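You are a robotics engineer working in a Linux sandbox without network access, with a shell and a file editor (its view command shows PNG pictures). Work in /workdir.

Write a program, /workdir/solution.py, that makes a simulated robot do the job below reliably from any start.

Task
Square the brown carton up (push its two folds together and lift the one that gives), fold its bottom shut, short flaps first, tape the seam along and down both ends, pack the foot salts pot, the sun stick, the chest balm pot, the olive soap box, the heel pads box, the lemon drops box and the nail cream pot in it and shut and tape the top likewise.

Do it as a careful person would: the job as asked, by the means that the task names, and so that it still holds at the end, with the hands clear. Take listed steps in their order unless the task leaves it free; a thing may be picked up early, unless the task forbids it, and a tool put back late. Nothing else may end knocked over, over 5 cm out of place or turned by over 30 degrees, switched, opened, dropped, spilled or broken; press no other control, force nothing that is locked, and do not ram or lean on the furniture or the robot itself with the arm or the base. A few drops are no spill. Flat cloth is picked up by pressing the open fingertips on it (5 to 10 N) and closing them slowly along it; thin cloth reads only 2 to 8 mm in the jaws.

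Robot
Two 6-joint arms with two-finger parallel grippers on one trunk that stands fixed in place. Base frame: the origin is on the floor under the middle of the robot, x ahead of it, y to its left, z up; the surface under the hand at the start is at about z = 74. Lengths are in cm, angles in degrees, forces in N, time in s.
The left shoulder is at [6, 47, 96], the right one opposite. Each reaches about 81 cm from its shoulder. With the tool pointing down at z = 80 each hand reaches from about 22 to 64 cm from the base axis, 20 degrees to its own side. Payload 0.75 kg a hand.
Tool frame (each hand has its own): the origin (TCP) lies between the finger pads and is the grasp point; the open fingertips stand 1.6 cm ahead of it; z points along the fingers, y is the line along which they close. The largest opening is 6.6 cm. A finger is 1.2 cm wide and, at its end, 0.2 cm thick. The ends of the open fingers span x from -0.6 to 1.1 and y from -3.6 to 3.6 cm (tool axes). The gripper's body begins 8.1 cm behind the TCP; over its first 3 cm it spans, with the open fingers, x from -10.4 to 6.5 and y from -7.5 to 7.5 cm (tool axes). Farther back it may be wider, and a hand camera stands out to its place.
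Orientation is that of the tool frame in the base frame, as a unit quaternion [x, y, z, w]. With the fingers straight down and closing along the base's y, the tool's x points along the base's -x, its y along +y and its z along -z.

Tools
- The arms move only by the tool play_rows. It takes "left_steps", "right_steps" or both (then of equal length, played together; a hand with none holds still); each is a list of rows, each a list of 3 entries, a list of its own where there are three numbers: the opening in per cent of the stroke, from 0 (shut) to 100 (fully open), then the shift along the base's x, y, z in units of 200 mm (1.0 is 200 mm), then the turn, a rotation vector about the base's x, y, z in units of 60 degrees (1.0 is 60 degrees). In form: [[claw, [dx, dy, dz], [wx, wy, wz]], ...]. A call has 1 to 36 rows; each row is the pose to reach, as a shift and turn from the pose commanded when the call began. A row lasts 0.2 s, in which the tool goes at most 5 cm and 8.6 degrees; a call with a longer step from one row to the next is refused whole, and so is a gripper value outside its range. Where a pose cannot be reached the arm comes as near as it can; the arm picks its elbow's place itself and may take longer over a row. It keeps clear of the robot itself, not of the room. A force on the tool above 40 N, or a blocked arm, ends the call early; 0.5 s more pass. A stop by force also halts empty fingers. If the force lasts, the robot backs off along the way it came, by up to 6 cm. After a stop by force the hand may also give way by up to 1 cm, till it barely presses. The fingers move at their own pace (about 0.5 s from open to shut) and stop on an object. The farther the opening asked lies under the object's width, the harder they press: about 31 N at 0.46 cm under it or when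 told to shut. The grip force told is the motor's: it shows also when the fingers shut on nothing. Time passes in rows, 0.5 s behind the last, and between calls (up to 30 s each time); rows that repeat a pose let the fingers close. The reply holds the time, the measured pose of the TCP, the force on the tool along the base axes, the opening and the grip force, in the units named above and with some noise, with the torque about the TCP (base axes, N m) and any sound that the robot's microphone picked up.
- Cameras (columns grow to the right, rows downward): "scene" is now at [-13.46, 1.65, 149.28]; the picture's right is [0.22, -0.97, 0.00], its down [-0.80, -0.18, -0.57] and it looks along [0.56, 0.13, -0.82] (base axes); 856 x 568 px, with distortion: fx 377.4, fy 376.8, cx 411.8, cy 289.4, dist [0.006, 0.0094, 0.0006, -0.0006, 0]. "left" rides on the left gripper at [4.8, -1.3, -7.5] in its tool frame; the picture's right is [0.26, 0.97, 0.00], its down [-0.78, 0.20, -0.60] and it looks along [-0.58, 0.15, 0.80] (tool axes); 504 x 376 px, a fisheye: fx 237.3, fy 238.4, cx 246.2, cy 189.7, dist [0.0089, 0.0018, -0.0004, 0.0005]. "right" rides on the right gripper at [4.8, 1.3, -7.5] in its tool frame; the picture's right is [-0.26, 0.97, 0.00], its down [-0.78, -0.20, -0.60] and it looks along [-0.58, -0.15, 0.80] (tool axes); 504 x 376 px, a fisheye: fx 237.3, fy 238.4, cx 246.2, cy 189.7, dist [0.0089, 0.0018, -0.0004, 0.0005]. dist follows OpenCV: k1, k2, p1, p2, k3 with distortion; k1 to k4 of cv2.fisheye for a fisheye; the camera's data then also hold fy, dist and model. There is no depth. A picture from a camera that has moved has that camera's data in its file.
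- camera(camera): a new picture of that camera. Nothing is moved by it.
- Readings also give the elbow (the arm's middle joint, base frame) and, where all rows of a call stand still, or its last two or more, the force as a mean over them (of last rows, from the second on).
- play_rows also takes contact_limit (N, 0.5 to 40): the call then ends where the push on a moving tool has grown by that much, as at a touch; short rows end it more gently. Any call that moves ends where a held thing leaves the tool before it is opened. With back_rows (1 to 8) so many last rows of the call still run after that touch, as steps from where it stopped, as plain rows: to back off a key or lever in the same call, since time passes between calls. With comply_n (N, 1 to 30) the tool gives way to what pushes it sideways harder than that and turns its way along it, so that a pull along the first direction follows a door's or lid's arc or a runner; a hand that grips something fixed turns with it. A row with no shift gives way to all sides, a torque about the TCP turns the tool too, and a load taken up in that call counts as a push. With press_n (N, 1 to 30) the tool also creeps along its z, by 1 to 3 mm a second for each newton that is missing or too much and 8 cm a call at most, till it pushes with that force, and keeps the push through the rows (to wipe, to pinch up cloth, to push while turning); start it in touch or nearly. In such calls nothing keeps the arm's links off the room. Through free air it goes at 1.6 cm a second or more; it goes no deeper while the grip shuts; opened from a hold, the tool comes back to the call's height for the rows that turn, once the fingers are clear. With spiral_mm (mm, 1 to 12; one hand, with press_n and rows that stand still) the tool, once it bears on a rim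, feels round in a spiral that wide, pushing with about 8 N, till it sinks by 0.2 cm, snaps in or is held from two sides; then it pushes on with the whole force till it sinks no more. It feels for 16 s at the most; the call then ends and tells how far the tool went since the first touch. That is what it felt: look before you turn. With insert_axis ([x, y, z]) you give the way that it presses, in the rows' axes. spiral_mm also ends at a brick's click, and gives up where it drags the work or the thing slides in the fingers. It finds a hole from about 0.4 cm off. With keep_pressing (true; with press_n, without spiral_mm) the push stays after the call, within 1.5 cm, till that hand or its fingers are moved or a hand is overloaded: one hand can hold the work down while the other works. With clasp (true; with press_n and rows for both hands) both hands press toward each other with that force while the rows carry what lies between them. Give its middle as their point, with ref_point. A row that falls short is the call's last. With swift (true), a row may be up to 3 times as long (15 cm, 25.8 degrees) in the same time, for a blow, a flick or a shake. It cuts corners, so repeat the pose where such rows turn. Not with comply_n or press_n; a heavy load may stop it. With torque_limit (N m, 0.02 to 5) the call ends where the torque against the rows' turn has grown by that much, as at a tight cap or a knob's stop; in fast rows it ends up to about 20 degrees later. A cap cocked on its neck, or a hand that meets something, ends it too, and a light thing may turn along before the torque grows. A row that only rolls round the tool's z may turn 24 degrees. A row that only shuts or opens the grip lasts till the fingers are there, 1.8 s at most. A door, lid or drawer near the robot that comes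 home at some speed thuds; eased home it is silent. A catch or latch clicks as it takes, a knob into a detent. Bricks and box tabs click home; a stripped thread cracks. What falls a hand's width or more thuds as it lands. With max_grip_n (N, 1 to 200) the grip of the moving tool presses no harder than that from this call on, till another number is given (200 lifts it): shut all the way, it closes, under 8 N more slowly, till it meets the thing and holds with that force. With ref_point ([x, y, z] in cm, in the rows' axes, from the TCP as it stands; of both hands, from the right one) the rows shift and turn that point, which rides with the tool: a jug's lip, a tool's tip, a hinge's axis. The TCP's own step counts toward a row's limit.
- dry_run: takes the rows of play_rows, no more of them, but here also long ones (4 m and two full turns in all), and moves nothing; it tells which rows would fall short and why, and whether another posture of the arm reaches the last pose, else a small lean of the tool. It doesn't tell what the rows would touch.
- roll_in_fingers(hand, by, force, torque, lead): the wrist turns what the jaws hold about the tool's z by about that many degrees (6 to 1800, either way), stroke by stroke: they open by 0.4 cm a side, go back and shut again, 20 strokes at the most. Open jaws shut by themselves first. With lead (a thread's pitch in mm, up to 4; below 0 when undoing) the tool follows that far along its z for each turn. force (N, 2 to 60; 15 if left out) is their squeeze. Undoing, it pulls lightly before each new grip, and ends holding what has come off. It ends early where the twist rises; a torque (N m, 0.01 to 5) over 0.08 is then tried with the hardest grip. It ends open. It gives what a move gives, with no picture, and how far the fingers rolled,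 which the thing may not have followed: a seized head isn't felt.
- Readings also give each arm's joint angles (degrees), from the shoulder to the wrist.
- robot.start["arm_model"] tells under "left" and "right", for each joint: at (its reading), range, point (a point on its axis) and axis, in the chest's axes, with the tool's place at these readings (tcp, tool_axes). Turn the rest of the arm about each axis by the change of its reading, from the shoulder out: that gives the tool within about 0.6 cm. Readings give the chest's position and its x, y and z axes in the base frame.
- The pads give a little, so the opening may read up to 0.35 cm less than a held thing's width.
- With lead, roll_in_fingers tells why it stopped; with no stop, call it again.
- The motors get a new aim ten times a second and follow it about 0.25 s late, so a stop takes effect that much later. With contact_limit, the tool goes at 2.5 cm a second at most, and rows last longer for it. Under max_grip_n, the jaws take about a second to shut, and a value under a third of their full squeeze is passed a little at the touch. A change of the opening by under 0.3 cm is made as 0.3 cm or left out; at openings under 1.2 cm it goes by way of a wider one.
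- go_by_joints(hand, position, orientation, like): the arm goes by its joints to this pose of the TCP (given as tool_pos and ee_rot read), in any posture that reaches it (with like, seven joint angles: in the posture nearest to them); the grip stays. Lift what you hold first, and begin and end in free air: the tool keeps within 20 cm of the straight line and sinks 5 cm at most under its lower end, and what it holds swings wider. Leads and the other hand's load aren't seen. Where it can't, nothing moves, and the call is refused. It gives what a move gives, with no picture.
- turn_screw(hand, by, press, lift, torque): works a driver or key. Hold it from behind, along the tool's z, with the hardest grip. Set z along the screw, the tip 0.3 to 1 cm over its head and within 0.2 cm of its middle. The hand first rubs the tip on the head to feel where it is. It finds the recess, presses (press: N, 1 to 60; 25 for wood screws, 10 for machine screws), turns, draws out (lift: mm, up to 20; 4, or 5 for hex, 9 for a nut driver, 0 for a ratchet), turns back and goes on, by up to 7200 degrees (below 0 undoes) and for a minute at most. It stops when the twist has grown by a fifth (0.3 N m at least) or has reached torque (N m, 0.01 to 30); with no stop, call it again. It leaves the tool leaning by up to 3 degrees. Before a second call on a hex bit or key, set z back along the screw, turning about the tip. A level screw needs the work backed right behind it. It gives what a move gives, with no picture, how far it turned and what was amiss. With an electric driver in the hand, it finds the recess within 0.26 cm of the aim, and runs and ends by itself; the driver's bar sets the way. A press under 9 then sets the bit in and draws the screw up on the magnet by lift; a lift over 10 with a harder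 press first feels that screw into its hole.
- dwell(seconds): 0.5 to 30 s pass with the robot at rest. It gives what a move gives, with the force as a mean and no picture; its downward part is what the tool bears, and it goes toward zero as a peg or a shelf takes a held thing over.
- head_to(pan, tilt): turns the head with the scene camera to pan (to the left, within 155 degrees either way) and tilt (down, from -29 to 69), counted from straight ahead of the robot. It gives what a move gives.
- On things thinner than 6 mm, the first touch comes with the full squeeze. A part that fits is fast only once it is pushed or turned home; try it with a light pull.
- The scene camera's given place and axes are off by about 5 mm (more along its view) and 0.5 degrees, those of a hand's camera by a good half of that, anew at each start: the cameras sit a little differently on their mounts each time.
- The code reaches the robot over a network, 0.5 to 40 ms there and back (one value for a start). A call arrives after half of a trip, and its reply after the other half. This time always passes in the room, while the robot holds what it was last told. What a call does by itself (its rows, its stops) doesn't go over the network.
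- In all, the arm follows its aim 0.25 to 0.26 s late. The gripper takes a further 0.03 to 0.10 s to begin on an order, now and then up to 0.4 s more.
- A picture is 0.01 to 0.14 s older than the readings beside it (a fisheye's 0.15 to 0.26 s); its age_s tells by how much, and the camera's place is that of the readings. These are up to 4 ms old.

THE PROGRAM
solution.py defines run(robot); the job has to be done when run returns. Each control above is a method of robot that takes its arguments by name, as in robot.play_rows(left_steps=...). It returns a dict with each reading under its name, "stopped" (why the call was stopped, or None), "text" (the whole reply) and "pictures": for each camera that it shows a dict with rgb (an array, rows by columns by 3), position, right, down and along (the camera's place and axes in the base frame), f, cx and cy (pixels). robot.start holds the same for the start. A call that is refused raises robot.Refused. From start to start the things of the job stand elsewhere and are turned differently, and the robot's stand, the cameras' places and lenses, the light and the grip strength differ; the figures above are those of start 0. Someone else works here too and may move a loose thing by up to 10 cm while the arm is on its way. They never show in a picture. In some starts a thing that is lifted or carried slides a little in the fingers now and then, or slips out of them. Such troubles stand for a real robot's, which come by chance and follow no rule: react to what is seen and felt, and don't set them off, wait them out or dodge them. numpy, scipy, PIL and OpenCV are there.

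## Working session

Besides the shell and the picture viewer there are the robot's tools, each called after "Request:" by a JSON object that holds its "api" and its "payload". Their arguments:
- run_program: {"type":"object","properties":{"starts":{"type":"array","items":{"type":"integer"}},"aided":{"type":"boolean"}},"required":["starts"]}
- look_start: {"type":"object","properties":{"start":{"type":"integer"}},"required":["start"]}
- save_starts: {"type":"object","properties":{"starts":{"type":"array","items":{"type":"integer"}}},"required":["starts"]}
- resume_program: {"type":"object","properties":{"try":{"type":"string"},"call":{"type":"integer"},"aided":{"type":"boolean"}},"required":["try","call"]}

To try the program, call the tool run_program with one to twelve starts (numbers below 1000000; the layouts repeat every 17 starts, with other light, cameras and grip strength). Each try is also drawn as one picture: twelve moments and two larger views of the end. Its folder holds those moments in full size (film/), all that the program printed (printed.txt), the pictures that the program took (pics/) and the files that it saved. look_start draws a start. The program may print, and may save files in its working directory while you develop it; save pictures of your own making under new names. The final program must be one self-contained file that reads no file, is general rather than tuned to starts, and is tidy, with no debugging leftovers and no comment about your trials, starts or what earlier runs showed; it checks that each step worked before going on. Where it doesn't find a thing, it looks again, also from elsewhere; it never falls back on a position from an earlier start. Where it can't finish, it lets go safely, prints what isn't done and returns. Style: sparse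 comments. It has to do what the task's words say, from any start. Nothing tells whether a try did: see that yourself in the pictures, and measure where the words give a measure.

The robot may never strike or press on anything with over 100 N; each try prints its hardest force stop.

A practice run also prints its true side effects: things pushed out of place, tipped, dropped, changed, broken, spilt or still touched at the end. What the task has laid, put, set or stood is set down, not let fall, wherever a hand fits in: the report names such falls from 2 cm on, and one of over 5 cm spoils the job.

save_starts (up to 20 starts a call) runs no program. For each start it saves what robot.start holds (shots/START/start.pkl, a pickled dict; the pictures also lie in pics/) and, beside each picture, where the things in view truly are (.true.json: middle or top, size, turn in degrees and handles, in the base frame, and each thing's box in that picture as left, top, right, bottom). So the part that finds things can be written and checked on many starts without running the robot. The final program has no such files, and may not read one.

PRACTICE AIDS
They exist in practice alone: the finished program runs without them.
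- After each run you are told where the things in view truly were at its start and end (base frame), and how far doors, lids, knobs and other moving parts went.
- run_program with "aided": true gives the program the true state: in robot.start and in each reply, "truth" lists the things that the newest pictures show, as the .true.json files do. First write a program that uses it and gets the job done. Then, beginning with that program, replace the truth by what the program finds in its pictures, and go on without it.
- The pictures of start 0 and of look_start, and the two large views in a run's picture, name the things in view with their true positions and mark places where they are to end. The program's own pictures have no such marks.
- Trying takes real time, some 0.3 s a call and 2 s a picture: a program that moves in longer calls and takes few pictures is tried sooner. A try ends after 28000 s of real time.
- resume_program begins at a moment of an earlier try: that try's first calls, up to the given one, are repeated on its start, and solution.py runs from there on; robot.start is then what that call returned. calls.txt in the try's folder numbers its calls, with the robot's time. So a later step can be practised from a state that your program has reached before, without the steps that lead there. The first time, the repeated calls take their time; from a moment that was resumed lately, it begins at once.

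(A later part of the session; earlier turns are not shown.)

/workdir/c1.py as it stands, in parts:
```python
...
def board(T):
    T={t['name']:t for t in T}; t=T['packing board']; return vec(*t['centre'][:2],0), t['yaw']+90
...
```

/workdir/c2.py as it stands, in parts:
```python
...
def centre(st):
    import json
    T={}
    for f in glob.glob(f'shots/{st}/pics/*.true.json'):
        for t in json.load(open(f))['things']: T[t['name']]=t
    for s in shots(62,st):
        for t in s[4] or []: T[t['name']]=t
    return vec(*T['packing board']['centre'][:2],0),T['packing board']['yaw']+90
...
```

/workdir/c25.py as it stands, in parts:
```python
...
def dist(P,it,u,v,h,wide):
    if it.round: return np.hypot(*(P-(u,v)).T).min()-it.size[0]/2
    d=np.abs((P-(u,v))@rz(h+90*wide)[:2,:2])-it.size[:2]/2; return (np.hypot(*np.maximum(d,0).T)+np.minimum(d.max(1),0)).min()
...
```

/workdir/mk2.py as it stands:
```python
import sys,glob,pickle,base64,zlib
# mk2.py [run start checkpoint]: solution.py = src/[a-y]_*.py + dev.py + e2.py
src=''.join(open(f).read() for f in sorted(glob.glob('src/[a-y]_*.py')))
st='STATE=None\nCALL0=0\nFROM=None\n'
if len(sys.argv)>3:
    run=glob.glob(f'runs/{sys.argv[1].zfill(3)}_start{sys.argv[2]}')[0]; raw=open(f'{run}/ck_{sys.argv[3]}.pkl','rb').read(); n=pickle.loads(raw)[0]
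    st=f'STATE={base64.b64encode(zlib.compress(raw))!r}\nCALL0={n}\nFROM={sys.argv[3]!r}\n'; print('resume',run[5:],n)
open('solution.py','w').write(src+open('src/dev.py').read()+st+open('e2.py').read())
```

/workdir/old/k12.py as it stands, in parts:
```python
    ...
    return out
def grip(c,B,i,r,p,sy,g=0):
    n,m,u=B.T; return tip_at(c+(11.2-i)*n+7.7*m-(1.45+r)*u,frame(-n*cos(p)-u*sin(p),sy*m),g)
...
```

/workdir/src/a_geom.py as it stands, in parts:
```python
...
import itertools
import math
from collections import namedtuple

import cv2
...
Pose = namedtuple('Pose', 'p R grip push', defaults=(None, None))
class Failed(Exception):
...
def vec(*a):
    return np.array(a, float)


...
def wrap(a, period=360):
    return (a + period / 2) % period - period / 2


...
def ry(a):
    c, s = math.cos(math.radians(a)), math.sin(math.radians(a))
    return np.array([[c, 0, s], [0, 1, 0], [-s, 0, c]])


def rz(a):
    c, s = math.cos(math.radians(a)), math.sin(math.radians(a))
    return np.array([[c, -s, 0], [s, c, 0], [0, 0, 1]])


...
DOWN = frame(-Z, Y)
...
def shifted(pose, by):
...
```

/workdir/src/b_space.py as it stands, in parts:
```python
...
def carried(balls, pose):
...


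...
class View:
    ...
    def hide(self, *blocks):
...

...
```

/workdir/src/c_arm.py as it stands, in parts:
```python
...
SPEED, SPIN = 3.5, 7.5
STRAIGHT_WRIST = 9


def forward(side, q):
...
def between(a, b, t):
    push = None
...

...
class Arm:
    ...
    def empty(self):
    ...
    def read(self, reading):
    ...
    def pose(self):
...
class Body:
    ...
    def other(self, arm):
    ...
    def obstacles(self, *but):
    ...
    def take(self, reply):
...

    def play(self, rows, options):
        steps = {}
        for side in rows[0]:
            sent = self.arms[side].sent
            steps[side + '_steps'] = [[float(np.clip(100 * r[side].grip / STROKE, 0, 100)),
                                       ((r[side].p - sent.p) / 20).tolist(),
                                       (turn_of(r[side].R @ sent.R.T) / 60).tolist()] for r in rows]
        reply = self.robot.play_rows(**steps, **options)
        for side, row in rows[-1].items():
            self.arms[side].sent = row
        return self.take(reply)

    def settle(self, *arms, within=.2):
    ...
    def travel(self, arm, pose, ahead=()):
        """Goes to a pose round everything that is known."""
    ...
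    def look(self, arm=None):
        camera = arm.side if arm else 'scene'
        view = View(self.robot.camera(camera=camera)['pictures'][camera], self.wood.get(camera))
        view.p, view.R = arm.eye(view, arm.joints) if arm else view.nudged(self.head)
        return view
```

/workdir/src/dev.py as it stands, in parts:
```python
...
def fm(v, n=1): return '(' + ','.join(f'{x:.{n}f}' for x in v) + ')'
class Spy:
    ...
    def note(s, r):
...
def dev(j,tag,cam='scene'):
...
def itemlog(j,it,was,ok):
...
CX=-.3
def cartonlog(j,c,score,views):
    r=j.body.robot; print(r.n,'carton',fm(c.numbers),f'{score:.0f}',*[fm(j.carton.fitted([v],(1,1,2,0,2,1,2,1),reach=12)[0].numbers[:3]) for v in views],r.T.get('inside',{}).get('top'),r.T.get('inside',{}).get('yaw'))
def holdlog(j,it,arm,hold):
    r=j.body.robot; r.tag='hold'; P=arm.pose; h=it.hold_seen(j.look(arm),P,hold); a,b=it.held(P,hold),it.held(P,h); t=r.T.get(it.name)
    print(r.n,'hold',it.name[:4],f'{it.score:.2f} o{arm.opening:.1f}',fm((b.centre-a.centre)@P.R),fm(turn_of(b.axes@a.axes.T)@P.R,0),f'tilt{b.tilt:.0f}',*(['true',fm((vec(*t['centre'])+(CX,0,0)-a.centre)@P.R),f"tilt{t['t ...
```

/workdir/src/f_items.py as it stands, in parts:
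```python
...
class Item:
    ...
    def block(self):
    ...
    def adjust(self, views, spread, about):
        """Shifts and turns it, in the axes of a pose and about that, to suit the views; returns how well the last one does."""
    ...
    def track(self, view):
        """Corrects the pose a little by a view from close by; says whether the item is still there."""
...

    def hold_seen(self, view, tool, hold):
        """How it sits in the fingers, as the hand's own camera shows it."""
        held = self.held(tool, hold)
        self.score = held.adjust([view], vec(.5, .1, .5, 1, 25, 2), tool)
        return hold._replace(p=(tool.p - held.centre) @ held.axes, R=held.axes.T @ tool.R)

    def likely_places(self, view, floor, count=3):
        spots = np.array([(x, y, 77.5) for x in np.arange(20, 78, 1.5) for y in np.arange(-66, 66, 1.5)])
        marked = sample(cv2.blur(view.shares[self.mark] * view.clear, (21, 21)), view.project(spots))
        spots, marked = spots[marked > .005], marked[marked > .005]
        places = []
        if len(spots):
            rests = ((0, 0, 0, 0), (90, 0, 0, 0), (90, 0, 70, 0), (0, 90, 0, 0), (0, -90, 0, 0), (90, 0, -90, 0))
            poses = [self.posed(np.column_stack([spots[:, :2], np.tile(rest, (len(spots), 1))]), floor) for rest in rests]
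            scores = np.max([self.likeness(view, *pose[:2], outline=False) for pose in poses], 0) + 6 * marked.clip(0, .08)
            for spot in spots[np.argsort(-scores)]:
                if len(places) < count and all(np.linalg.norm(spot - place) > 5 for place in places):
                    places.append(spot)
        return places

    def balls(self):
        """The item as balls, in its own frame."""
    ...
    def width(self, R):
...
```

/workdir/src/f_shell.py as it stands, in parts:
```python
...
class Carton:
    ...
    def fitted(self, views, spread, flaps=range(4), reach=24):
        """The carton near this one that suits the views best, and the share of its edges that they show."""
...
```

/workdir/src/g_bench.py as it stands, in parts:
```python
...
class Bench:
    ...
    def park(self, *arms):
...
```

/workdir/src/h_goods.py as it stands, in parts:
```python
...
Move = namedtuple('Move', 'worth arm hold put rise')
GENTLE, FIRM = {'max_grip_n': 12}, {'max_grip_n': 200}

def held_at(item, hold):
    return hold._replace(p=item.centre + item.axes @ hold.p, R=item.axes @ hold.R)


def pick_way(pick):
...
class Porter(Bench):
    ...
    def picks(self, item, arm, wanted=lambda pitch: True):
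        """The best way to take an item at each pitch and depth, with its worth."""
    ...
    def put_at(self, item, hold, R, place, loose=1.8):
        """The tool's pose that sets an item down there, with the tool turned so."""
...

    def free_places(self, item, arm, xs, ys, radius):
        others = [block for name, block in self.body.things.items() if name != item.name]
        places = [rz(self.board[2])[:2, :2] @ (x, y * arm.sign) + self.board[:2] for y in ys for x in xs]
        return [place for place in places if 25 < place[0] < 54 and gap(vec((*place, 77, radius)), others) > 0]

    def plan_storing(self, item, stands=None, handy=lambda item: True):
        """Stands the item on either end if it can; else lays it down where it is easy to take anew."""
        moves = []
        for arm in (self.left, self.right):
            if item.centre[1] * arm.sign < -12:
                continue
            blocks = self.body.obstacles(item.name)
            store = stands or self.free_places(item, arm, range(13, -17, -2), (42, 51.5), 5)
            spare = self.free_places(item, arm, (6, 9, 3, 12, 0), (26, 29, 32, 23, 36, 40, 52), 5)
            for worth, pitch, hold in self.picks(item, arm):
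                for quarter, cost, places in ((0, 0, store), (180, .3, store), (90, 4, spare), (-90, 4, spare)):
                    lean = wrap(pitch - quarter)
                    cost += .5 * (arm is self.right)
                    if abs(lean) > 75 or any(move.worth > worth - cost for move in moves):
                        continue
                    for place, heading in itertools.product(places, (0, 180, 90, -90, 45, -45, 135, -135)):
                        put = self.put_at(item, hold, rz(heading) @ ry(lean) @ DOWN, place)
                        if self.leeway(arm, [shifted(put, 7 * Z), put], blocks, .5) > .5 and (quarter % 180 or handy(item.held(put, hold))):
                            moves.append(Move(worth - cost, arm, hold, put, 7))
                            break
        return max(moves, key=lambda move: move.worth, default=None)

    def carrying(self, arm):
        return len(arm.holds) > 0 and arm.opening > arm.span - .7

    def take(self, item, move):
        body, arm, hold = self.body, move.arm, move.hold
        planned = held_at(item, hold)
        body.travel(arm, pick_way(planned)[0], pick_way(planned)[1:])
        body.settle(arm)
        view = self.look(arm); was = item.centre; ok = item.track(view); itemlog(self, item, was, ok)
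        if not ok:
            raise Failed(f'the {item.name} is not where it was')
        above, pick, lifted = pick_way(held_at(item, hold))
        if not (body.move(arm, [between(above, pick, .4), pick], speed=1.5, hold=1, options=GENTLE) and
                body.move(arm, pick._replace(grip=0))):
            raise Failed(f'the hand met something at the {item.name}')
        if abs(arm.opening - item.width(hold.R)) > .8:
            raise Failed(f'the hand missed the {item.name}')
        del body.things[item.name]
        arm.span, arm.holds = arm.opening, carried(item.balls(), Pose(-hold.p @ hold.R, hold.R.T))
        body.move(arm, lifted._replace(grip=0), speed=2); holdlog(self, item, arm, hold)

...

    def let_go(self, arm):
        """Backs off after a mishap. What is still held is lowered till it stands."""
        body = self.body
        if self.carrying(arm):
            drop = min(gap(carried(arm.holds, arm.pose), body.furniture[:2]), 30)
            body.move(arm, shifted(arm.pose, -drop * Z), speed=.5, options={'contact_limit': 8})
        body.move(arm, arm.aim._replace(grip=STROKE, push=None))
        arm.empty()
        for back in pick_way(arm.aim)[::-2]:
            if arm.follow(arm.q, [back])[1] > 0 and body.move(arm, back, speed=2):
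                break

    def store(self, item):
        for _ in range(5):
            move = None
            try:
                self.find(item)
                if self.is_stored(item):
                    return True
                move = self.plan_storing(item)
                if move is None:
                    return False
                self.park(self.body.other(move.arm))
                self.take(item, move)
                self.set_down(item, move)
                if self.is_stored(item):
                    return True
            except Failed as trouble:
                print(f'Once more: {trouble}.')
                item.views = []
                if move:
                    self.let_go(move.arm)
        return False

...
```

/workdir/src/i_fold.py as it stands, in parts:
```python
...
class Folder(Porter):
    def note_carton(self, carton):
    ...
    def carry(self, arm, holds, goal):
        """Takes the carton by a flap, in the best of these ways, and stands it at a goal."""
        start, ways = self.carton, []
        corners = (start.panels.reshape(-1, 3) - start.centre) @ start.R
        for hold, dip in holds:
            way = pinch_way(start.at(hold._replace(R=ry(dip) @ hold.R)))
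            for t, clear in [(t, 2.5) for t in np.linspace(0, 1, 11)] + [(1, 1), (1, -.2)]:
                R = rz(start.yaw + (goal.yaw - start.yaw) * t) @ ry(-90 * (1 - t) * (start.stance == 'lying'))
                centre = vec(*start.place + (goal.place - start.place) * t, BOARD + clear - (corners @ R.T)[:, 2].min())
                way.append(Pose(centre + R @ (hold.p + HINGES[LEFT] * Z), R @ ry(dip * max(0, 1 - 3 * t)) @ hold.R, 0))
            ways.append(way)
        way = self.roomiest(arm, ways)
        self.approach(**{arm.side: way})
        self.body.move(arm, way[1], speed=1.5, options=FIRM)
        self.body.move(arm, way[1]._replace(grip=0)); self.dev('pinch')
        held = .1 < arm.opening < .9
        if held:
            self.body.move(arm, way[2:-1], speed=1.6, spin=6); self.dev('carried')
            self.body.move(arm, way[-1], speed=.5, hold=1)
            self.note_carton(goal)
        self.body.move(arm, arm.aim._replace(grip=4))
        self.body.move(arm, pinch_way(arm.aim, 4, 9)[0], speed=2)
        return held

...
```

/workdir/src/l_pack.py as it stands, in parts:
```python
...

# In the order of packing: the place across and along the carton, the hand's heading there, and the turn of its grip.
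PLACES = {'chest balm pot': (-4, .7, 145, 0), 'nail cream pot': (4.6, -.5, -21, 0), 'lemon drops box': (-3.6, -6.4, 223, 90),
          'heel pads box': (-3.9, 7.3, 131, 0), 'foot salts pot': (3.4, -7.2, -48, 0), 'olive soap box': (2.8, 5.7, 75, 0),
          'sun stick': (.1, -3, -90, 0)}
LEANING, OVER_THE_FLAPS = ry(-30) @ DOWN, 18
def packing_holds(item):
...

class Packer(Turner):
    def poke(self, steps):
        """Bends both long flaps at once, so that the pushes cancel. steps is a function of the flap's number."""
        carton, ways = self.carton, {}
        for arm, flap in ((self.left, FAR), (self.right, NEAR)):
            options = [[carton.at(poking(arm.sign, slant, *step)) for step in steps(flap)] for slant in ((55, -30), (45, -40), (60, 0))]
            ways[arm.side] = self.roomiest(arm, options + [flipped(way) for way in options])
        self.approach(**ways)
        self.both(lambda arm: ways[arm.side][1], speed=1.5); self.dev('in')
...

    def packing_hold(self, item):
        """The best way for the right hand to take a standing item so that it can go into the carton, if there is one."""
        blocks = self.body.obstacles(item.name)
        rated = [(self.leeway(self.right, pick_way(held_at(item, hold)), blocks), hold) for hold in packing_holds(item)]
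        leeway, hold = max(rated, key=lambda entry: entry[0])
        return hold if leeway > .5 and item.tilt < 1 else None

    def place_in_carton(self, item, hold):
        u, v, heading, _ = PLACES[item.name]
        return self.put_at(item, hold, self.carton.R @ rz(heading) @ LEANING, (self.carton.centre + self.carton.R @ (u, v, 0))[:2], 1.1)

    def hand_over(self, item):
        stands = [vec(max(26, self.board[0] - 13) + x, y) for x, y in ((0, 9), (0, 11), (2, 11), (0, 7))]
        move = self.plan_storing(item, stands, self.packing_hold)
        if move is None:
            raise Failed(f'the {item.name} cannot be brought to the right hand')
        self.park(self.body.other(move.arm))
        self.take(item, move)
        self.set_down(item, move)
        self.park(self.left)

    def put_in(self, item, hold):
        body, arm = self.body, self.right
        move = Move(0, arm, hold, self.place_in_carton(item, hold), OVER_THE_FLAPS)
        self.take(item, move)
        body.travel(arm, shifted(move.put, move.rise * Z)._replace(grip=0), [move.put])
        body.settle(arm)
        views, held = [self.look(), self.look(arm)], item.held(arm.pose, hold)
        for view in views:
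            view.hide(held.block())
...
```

View /workdir/v/a.png

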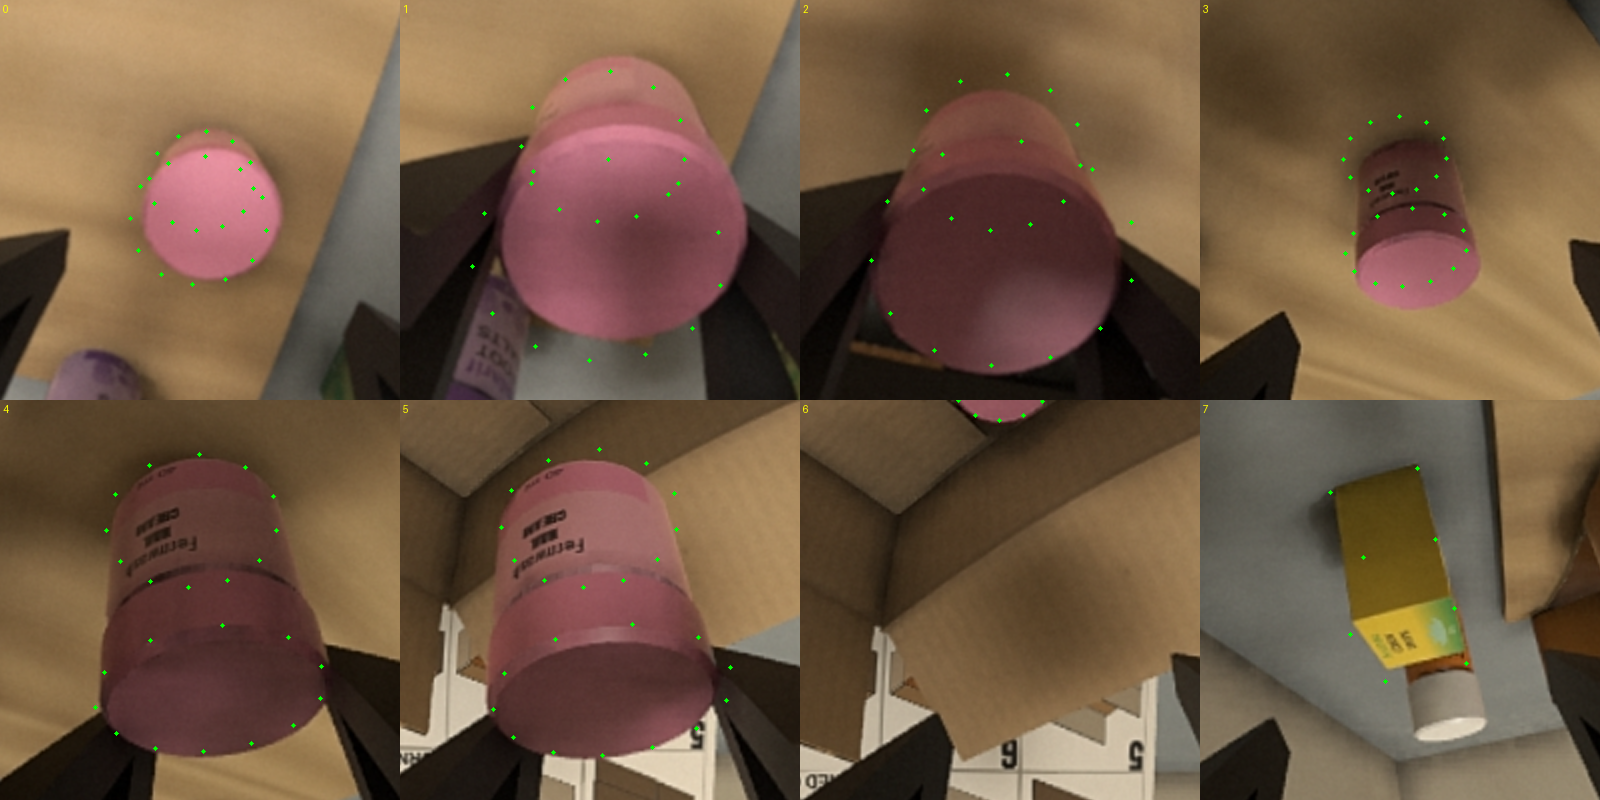

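```bash
cd /workdir && python - <<'E'
s=open('src/a_geom.py').read()
s=s.replace("import math\n","import math\nimport time\n"); open('src/a_geom.py','w').write(s)
s=open('src/c_arm.py').read()
s=s.replace("        camera = arm.side if arm else 'scene'\n","        camera = arm.side if arm else 'scene'\n        time.sleep(PICTURE_AGE)\n")
s=s.replace("STRAIGHT_WRIST = 9\n","STRAIGHT_WRIST = 9\nPICTURE_AGE = .3\n")
open('src/c_arm.py','w').write(s)

s=open('src/f_items.py').read()
a=s.index("    def hold_seen("); b=s.index("    def likely_places")
s=s[:a]+'''    def hold_seen(self, view, tool, hold):
        """How it sits in the fingers, as the hand's own camera shows it. A swivel has to show clearly to count."""
        straight, swivelled = self.held(tool, hold), self.held(tool, hold)
        scores = straight.adjust([view], vec(.6, .05, .5, 0, 0, 0), tool), swivelled.adjust([view], vec(.6, .05, .5, 0, 25, 0), tool)
        held = swivelled if scores[1] > scores[0] + .2 else straight; self.score = max(scores)
        return hold._replace(p=(tool.p - held.centre) @ held.axes, R=held.axes.T @ tool.R) if max(scores) > .6 else hold

'''+s[b:]
open('src/f_items.py','w').write(s)

s=open('src/h_goods.py').read()
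a=s.index("    def plan_storing("); b=s.index("    def carrying(")
s=s[:a]+'''    def packing_hold(self, item):
        """The best way for the right hand to take a standing item so that it can go into the carton, if there is one."""
        blocks, best, most = self.body.obstacles(item.name), None, .5
        for hold in packing_holds(item) if item.tilt < 1 else ():
            leeway = self.leeway(self.right, pick_way(held_at(item, hold)), blocks, most)
            if most < min(leeway, 2):
                best, most = hold, min(leeway, 2)
        return best

    def plan_move(self, item, stands):
        """Stands the item on either end at one of an arm's stands, handy for packing if it can; else lays it down to take it anew."""
        moves, blocks = [], self.body.obstacles(item.name)
        for arm in (self.left, self.right):
            if item.centre[1] * arm.sign < -14:
                continue
            spare = self.free_places(item, arm, (6, 9, 3, 12, 0, -8, -11), (26, 29, 32, 23, 36, 40, 52))
            ends = ((0, 0, stands(arm)), (180, .3, stands(arm)), (90, 4, spare), (-90, 4, spare))
            for (worth, pitch, hold), (quarter, cost, places) in itertools.product(self.picks(item, arm), ends):
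                lean, worth = wrap(pitch - quarter), worth - cost - .5 * (arm is self.right)
                for place, heading in itertools.product(places, (0, 180, 90, -90, 45, -45, 135, -135)):
                    if abs(lean) > 75 or any(move.worth >= worth for move in moves):
                        break
                    put = self.put_at(item, hold, rz(heading) @ ry(lean) @ DOWN, place)
                    if self.leeway(arm, [shifted(put, 7 * Z), put], blocks, .5) > .5:
                        handy = quarter % 180 or place[1] > 20 or self.packing_hold(item.held(put, hold))
                        moves.append(Move(worth - 1.5 * (not handy), arm, hold, put, 7))
        return max(moves, key=lambda move: move.worth, default=None)

'''+s[b:]
s=s.replace("def free_places(self, item, arm, xs, ys, radius):","def free_places(self, item, arm, xs, ys):").replace("77, radius))","77, 5))")
s=s.replace("move = self.plan_storing(item)","move = self.plan_move(item, lambda arm: self.free_places(item, arm, range(13, -17, -2), (42, 51.5)))")
a=s.index("        if not (body.move(arm, [between(above, pick, .4)"); b=s.index("    def let_go(")
s=s[:a]+'''        if not body.move(arm, [between(above, pick, .4), pick], speed=1.5, options=GENTLE):
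            raise Failed(f'the hand met something at the {item.name}')
        if math.dist(arm.pose.p, pick.p) < 1.5:
            body.settle(arm, within=.3)
        body.move(arm, pick._replace(grip=0))
        if abs(arm.opening - item.width(hold.R)) > .8:
            raise Failed(f'the hand missed the {item.name}')
        del body.things[item.name]
        arm.span, arm.holds = arm.opening, carried(item.balls(), Pose(-hold.p @ hold.R, hold.R.T))
        body.move(arm, lifted._replace(grip=0), speed=2)

    def bring(self, item, move):
        """Carries the item to above its place; returns the hand's view there and the hold that it shows."""
        body, arm = self.body, move.arm
        for again in (True, True, False):
            try:
                if self.carrying(arm):
                    body.travel(arm, shifted(move.put, move.rise * Z)._replace(grip=0), [move.put])
                break
            except Failed:
                if not again:
                    raise
        if not self.carrying(arm):
            raise Failed(f'the {item.name} slipped')
        view = self.look(arm)
        hold = item.hold_seen(view, arm.pose, move.hold); holdlog(self, item, arm, move.hold, hold)
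        return view, hold

    def set_down(self, item, arm, hold, put):
        """Lowers the item to its place and opens the fingers; they stay just above it."""
        body = self.body
        body.move(arm, shifted(put, 1.6 * Z)._replace(grip=0), speed=2)
        if math.dist(arm.pose.p, arm.aim.p) > 1.5 or not self.carrying(arm):
            raise Failed(f'the {item.name} met something on its way down')
        body.settle(arm, within=.3)
        body.move(arm, shifted(put, -.15 * Z)._replace(grip=0), speed=.5, hold=1)
        body.move(arm, arm.aim._replace(grip=put.grip))
        arm.empty()
        vars(item).update(vars(item.held(put, hold)))
        self.note(item)
        body.move(arm, [shifted(put, 2 * Z), shifted(put, 7 * Z)], speed=2)

    def shift(self, item, move):
        self.park(self.body.other(move.arm))
        self.take(item, move)
        hold, planned = self.bring(item, move)[1], item.held(move.put, move.hold)
        R = planned.axes @ hold.R
        if self.leeway(move.arm, [move.arm.aim, self.put_at(item, hold, R, planned.centre[:2])], self.body.obstacles(), 0) <= 0:
            R = move.put.R
        self.set_down(item, move.arm, hold, self.put_at(item, hold, R, planned.centre[:2]))

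'''+s[b:]
s=s.replace('''                self.park(self.body.other(move.arm))
                self.take(item, move)
                self.set_down(item, move)
''','''                self.shift(item, move)
''')
p=open('src/l_pack.py').read()
a=p.index("# In the order of packing"); b=p.index("class Packer")
s=s.replace("\n\ndef held_at(","\n"+p[a:b].split("\n\n\ndef ")[0]+"\n\n\ndef "+p[a:b].split("\n\n\ndef ")[1]+"def held_at(")
open('src/h_goods.py','w').write(s)
p=p[:a].rstrip('\n')+"\n\n\n"+p[b:]
a=p.index("    def packing_hold(")
p=p[:a]+'''    def place_in_carton(self, item, hold, planned):
        """The tool's pose that stands the item at its place; it was to be held as planned, and is held so."""
        u, v, heading, _ = PLACES[item.name]
        R = self.carton.R @ rz(heading) @ LEANING @ planned.R.T @ hold.R
        return self.put_at(item, hold, R, (self.carton.centre + self.carton.R @ (u, v, 0))[:2], 1.1)

    def hand_over(self, item):
        """Stands the item where the right hand can take it for packing."""
        between_arms = [vec(max(26, self.board[0] - 13) + x, y) for x, y in ((0, 9), (0, 11), (2, 11), (0, 7))]
        right = self.free_places(item, self.right, (-8, -11, 6, 9, 3, 12), (26, 29, 23))
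        move = self.plan_move(item, lambda arm: between_arms if arm is self.left else right)
        if move is None:
            raise Failed(f'the {item.name} cannot be brought to the right hand')
        self.shift(item, move)
        self.park(self.left)

    def put_in(self, item, planned):
        body, arm = self.body, self.right
        move = Move(0, arm, planned, self.place_in_carton(item, planned, planned), OVER_THE_FLAPS)
        self.take(item, move)
        view, hold = self.bring(item, move)
        views = [self.look(), view]
        for view in views:
            view.hide(item.held(arm.pose, hold).block())
        carton, score = self.carton.fitted(views, (1, 1, 2, 0, 2, 1, 2, 1), reach=12); cartonlog(self, carton, score, views)
        self.note_carton(carton)
        put = self.place_in_carton(item, hold, planned)
        body.move(arm, [shifted(put, up * Z)._replace(grip=0) for up in (OVER_THE_FLAPS, 10)], speed=2)
        body.settle(arm)
        self.set_down(item, arm, hold, put)
        was = item.centre; ok = item.track(self.look(arm)); itemlog(self, item, was, ok)
        body.move(arm, shifted(put, 15 * Z))

    def pack(self, name):
        item = next(item for item in self.items if item.name == name)
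        if self.packing_hold(item) is None:
            self.hand_over(item)
        self.put_in(item, self.packing_hold(item))
'''
open('src/l_pack.py','w').write(p)
s=open('src/dev.py').read()
a=s.index("def holdlog")
s=s[:a]+'''def holdlog(j,it,arm,hold,h):
    r=j.body.robot; P=arm.pose; a,b=it.held(P,hold),it.held(P,h); t=r.T.get(it.name)
    print(r.n,'hold',it.name[:4],f'{it.score:.2f} o{arm.opening:.1f}',fm((b.centre-a.centre)@P.R),f'tilt{b.tilt:.0f}',*(['true',fm((vec(*t['centre'])+(CX,0,0)-a.centre)@P.R),f"tilt{t['tilt']}"] if t else []))
'''
s=s.replace("*[fm(j.carton.fitted([v],(1,1,2,0,2,1,2,1),reach=12)[0].numbers[:3]) for v in views],","")
open('src/dev.py','w').write(s)
E
sed -n 1,32p src/h_goods.py; python mk2.py 85 2 pack0
```

```text
# ---------------------------------------------------------------- moving the goods

Move = namedtuple('Move', 'worth arm hold put rise')
GENTLE, FIRM = {'max_grip_n': 12}, {'max_grip_n': 200}

# In the order of packing: the place across and along the carton, the hand's heading there, and the turn of its grip.
PLACES = {'chest balm pot': (-4, .7, 145, 0), 'nail cream pot': (4.6, -.5, -21, 0), 'lemon drops box': (-3.6, -6.4, 223, 90),
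          'heel pads box': (-3.9, 7.3, 131, 0), 'foot salts pot': (3.4, -7.2, -48, 0), 'olive soap box': (2.8, 5.7, 75, 0),
          'sun stick': (.1, -3, -90, 0)}
LEANING, OVER_THE_FLAPS = ry(-30) @ DOWN, 18


def packing_holds(item):
    end, spin = np.sign(item.axes[2, 2]), PLACES[item.name][3]
    turns = [ry(90 - 90 * end) @ rz(spin + more) @ LEANING for more in range(0, 360, 15 if item.round else 180)]
    return [tip_at(end * (item.size[2] / 2 - 1.4) * Z + R[:, 2], R, min(STROKE, item.width(R) + 3)) for R in turns]


def held_at(item, hold):
    return hold._replace(p=item.centre + item.axes @ hold.p, R=item.axes @ hold.R)


def pick_way(pick):
    z = pick.R[:, 2]
    return [shifted(pick, -8 * z), pick, shifted(pick, 5 * unit(2 * Z - z))]


class Porter(Bench):
    def leeway(self, arm, way, blocks, least=.2):
        """The room that the arm has along a way, in cm; its joints' room counts too."""
resume 085_start2 497
```

Request:
{"api": "resume_program", "payload": {"try": "085_start2", "call": 497, "aided": true}}

```text
start 2: the program crashed; ended at 762 s after 10 calls; force stops 0; side effects: pk cream is still touched; picture: runs/089_start2/film.png
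truly, at the start (base frame, cm): foot salts pot middle [58.5, 2.2, 77.9], turned 83.0 degrees; brown carton inside top [33.0, 1.0, 82.7], turned -90.0 degrees; sun stick middle [53.9, -34.2, 78.8], turned -14.0 degrees; chest balm pot middle [51.5, 26.4, 77.0], turned 97.0 degrees; olive soap box middle [30.3, 26.1, 78.6], turned 143.0 degrees; heel pads box middle [57.8, -24.8, 77.2], turned -108.0 degrees; lemon drops box middle [27.2, -32.7, 77.9], turned -98.0 degrees; nail cream pot middle [37.4, 28.8, 77.4], turned -21.0 degrees; brown carton back wall middle [37.5, -14.0, 76.0], turned to 178.0 degrees (shut 90.0, open 0.0); brown carton back bottom flap middle [28.6, -14.0, 76.0], turned to 0.0 degrees (shut 90.0, open 0.0); packing board middle [37.5, -6.5, 74.4], turned -90.0 degrees; brown carton back top flap middle [46.4, -14.0, 76.0], turned to 0.0 degrees (shut 90.0, open 0.0); brown carton front bottom flap middle [28.6, 1.0, 75.1], turned to 0.0 degrees (shut 90.0, open 0.0); brown carton left wall middle [37.5, 4.5, 75.7], turned to 2.0 degrees (shut 90.0, open 0.0); brown carton left bottom flap middle [29.0, 4.5, 75.7], turned to 0.0 degrees (shut 90.0, open 0.0); brown carton front top flap middle [46.4, 1.0, 75.1], turned to 0.0 degrees (shut 90.0, open 0.0)
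truly, at the end (base frame, cm): brown carton middle [46.3, -2.0, 80.1], turned -43.0 degrees; foot salts pot middle [53.8, 32.3, 78.6], turned 47.0 degrees; brown carton inside top [41.0, -7.6, 75.7], turned -43.0 degrees; sun stick middle [50.2, -57.7, 77.9], turned -104.0 degrees; chest balm pot middle [38.2, -10.2, 77.4], turned 171.0 degrees; olive soap box middle [49.6, 45.2, 77.7], turned 180.0 degrees; heel pads box middle [26.6, -58.0, 77.5], turned 93.0 degrees; lemon drops box middle [42.8, -57.8, 77.0], turned -180.0 degrees; nail cream pot middle [42.7, 35.2, 81.0], turned 159.0 degrees; brown carton back top flap middle [34.1, -15.7, 87.6], turned to -51.1 degrees (shut 90.0, open 0.0); red tape gun middle [39.7, -45.6, 77.8], turned 0.0 degrees; brown carton front top flap middle [48.1, 0.0, 87.9], turned to -45.8 degrees (shut 90.0, open 0.0); brown carton right top flap middle [49.3, -15.5, 88.6], turned to -0.0 degrees (shut 90.0, open 0.0); brown carton left wall middle [33.0, -0.1, 80.1], turned to 87.9 degrees (shut 90.0, open 0.0); brown carton left top flap middle [33.0, -0.1, 88.6], turned to 0.0 degrees (shut 90.0, open 0.0); brown carton back wall middle [36.1, -13.6, 80.1], turned to 92.1 degrees (shut 90.0, open 0.0)
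truly, parts that move: brown carton back wall turns from 90 (shut) to 0 (open) degrees: 178 at the start, 92.1 to 178 on the way, 92.1 at the end; brown carton back bottom flap turns from 90 (shut) to 0 (open) degrees: 0 at the start, 0 to 90.2 on the way, 90.2 at the end; brown carton back top flap turns from 90 (shut) to 0 (open) degrees: 0 at the start, -51.1 to 0 on the way, -51.1 at the end; brown carton front bottom flap turns from 90 (shut) to 0 (open) degrees: 0 at the start, 0 to 0 on the way, 0 at the end; brown carton left wall turns from 90 (shut) to 0 (open) degrees: 2 at the start, 2 to 87.9 on the way, 87.9 at the end; brown carton left bottom flap turns from 90 (shut) to 0 (open) degrees: 0 at the start, 0 to 89.9 on the way, 89.9 at the end; brown carton front top flap turns from 90 (shut) to 0 (open) degrees: 0 at the start, -45.8 to 0 on the way, -45.8 at the end; brown carton left top flap turns from 90 (shut) to 0 (open) degrees: 0 at the start, 0 to 0 on the way, 0 at the end
503 nail True 1.43 seen (-0.4,0.5,0.0) tilt0 true (-0.1,-0.1,0.0) tilt0
Traceback (most recent call last):
  File "solution.py", line 2077, in run
    for name,f in STEPS[names.index(FROM)+1 if FROM else 0:]: f(j); save(j,name)
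                                                              ~^^^
  File "solution.py", line 2070, in <lambda>
    ('spread',lambda j:(j.spread_flaps(),seen(j))),*[('pack%d'%i,lambda j,n=n:j.pack(n)) for i,n in enumerate(PLACES)],('raised',lambda j:(j.raise_flaps(),seen(j)))]
                                                                              ~~~~~~^^^
  File "solution.py", line 1942, in pack
    self.hand_over(item)
    ~~~~~~~~~~~~~~^^^^^^
  File "solution.py", line 1919, in hand_over
    self.shift(item, move)
    ~~~~~~~~~~^^^^^^^^^^^^
  File "solution.py", line 1430, in shift
    hold, planned = self.bring(item, move)[1], item.held(move.put, move.hold)
                    ~~~~~~~~~~^^^^^^^^^^^^
  File "solution.py", line 1408, in bring
    raise Failed(f'the {item.name} slipped')
<run_path>.Failed: the nail cream pot slipped
```

```bash
cd /workdir && tail -5 runs/089_start2/calls.txt && python - <<'E'
s=open('src/c_arm.py').read()
if 'def grip(' not in s:
    s=s.replace('''    def play(self, rows, options):''','''    def grip(self, arm, opening, options=None):
        """Moves the fingers only, and waits till they are there."""
        arm.grip, arm.aim = opening, arm.aim._replace(grip=opening)
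        self.play([{arm.side: arm.sent._replace(grip=opening)}] * 2, options or {})

    def play(self, rows, options):''')
open('src/c_arm.py','w').write(s)
s=open('src/h_goods.py').read()
s=s.replace("body.move(arm, pick._replace(grip=0))\n","body.grip(arm, 0)\n").replace("body.move(arm, arm.aim._replace(grip=put.grip))","body.grip(arm, put.grip)")
open('src/h_goods.py','w').write(s)
s=open('src/i_fold.py').read()
s=s.replace("self.body.move(arm, way[1]._replace(grip=0));","self.body.grip(arm, 0);").replace("self.body.move(arm, arm.aim._replace(grip=4))","self.body.grip(arm, 4)")
open('src/i_fold.py','w').write(s)
E
grep -n "\.grip(" src/*.py; python mk2.py 85 2 pack0
```

```text
503 756.2 s camera
504 758.2 s play_rows
505 758.9 s play_rows
506 760.2 s play_rows
507 761.7 s play_rows
src/h_goods.py:115:        body.grip(arm, 0)
src/h_goods.py:147:        body.grip(arm, put.grip)
src/i_fold.py:146:        self.body.grip(arm, 0); self.dev('pinch')
src/i_fold.py:152:        self.body.grip(arm, 4)
resume 085_start2 497
```

Request:
{"api": "resume_program", "payload": {"try": "085_start2", "call": 497, "aided": true}}

```text
start 2: the program crashed; ended at 924 s after 114 calls; force stops 0; side effects: none; picture: runs/090_start2/film.png
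truly, at the start (base frame, cm): foot salts pot middle [58.5, 2.2, 77.9], turned 83.0 degrees; brown carton inside top [33.0, 1.0, 82.7], turned -90.0 degrees; sun stick middle [53.9, -34.2, 78.8], turned -14.0 degrees; chest balm pot middle [51.5, 26.4, 77.0], turned 97.0 degrees; olive soap box middle [30.3, 26.1, 78.6], turned 143.0 degrees; heel pads box middle [57.8, -24.8, 77.2], turned -108.0 degrees; lemon drops box middle [27.2, -32.7, 77.9], turned -98.0 degrees; nail cream pot middle [37.4, 28.8, 77.4], turned -21.0 degrees; brown carton back wall middle [37.5, -14.0, 76.0], turned to 178.0 degrees (shut 90.0, open 0.0); brown carton back bottom flap middle [28.6, -14.0, 76.0], turned to 0.0 degrees (shut 90.0, open 0.0); packing board middle [37.5, -6.5, 74.4], turned -90.0 degrees; brown carton back top flap middle [46.4, -14.0, 76.0], turned to 0.0 degrees (shut 90.0, open 0.0); brown carton front bottom flap middle [28.6, 1.0, 75.1], turned to 0.0 degrees (shut 90.0, open 0.0); brown carton left wall middle [37.5, 4.5, 75.7], turned to 2.0 degrees (shut 90.0, open 0.0); brown carton left bottom flap middle [29.0, 4.5, 75.7], turned to 0.0 degrees (shut 90.0, open 0.0); brown carton front top flap middle [46.4, 1.0, 75.1], turned to 0.0 degrees (shut 90.0, open 0.0)
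truly, at the end (base frame, cm): brown carton middle [46.3, -2.0, 80.1], turned -43.0 degrees; foot salts pot middle [31.6, 12.0, 78.6], turned -114.0 degrees; brown carton inside top [41.0, -7.6, 75.7], turned -43.0 degrees; sun stick middle [50.2, -57.7, 77.9], turned -104.0 degrees; chest balm pot middle [38.2, -10.2, 77.4], turned 171.0 degrees; olive soap box middle [49.6, 45.2, 77.7], turned 180.0 degrees; heel pads box middle [32.9, -6.0, 79.1], turned 0.0 degrees; lemon drops box middle [43.6, -14.5, 78.6], turned -1.0 degrees; nail cream pot middle [44.5, -4.8, 77.8], turned -50.0 degrees; brown carton left top flap middle [33.0, -0.1, 88.6], turned to 0.0 degrees (shut 90.0, open 0.0); brown carton left wall middle [33.0, -0.1, 80.1], turned to 87.9 degrees (shut 90.0, open 0.0); brown carton left bottom flap middle [35.9, -2.6, 75.5], turned to 89.8 degrees (shut 90.0, open 0.0); packing board middle [37.5, -6.5, 74.4], turned -90.0 degrees; brown carton front top flap middle [48.1, 0.0, 87.9], turned to -45.8 degrees (shut 90.0, open 0.0); brown carton front bottom flap middle [43.6, -4.8, 75.1], turned to 90.2 degrees (shut 90.0, open 0.0); brown carton back wall middle [36.1, -13.6, 80.1], turned to 92.1 degrees (shut 90.0, open 0.0)
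truly, parts that move: brown carton back wall turns from 90 (shut) to 0 (open) degrees: 178 at the start, 92.1 to 178 on the way, 92.1 at the end; brown carton back bottom flap turns from 90 (shut) to 0 (open) degrees: 0 at the start, 0 to 90.2 on the way, 90.2 at the end; brown carton back top flap turns from 90 (shut) to 0 (open) degrees: 0 at the start, -51.1 to 0 on the way, -51 at the end; brown carton front bottom flap turns from 90 (shut) to 0 (open) degrees: 0 at the start, 0 to 90.2 on the way, 90.2 at the end; brown carton left wall turns from 90 (shut) to 0 (open) degrees: 2 at the start, 2 to 87.9 on the way, 87.9 at the end; brown carton left bottom flap turns from 90 (shut) to 0 (open) degrees: 0 at the start, 0 to 89.9 on the way, 89.8 at the end; brown carton front top flap turns from 90 (shut) to 0 (open) degrees: 0 at the start, -45.8 to 0 on the way, -45.8 at the end; brown carton left top flap turns from 90 (shut) to 0 (open) degrees: 0 at the start, 0 to 0 on the way, 0 at the end
7 (-0.3,0.0,0.7) tilt1 true (0.1,0.1,0.4) tilt2
522 nail True 1.72 seen (0.5,-0.2,0.0) tilt0 true (0.3,-0.4,0.0) tilt0
529 hold nail 1.12 o3.7 (-0.2,-0.1,-0.3) tilt1 true (-0.1,0.1,-0.5) tilt0
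530 carton (40.9,-7.7,47.6,0.0,-46.8,0.8,-49.4,-2.0) 60 [41.0, -7.6, 75.7] -43.0
539 nail True 1.14 seen (-0.2,-0.0,-0.3) tilt0 true (-0.2,0.0,-0.4) tilt0
544 lemo True 1.48 seen (-0.1,-0.1,-0.1) tilt0 true (-0.3,0.3,0.0) tilt0
551 hold lemo 1.03 o3.1 (-0.0,-0.1,0.2) tilt1 true (0.2,0.2,0.1) tilt1
561 lemo True 1.76 seen (0.0,-0.1,-0.2) tilt0 true (0.0,0.3,0.0) tilt0
567 hold lemo 1.11 o4.4 (-0.1,-0.0,-0.2) tilt0 true (0.0,-0.2,-0.3) tilt1
568 carton (41.0,-7.7,48.4,0.0,-46.8,0.7,-49.7,-1.9) 43 [41.0, -7.6, 75.7] -43.0
576 lemo True 0.68 seen (0.3,0.5,-0.1) tilt0 true (0.0,0.1,-0.1) tilt0
580 heel True 0.88 seen (0.1,0.0,-0.1) tilt0 true (-0.2,0.4,0.0) tilt0
589 hold heel 0.30 o2.7 (0.0,0.0,0.0) tilt0 true (-0.4,-0.3,0.0) tilt3
590 carton (41.0,-7.7,48.6,0.0,-47.1,1.5,-49.8,-1.4) 46 [41.0, -7.6, 75.7] -43.0
598 heel False -0.03 seen (-0.0,0.0,-0.0) tilt0 true (-0.4,0.1,-0.1) tilt0
606 foot True 1.16 seen (-0.2,0.4,-0.1) tilt0 true (-0.2,-0.2,-0.1) tilt0
STOP 611 stopped in row 28 (left hand): the held thing left the tool; the commanded pose is now the measured one
Traceback (most recent call last):
  File "solution.py", line 2082, in run
    for name,f in STEPS[names.index(FROM)+1 if FROM else 0:]: f(j); save(j,name)
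                                                              ~^^^
  File "solution.py", line 2075, in <lambda>
    ('spread',lambda j:(j.spread_flaps(),seen(j))),*[('pack%d'%i,lambda j,n=n:j.pack(n)) for i,n in enumerate(PLACES)],('raised',lambda j:(j.raise_flaps(),seen(j)))]
                                                                              ~~~~~~^^^
  File "solution.py", line 1947, in pack
    self.hand_over(item)
    ~~~~~~~~~~~~~~^^^^^^
  File "solution.py", line 1924, in hand_over
    self.shift(item, move)
    ~~~~~~~~~~^^^^^^^^^^^^
  File "solution.py", line 1435, in shift
    hold, planned = self.bring(item, move)[1], item.held(move.put, move.hold)
                    ~~~~~~~~~~^^^^^^^^^^^^
  File "solution.py", line 1413, in bring
    raise Failed(f'the {item.name} slipped')
<run_path>.Failed: the foot salts pot slipped
```

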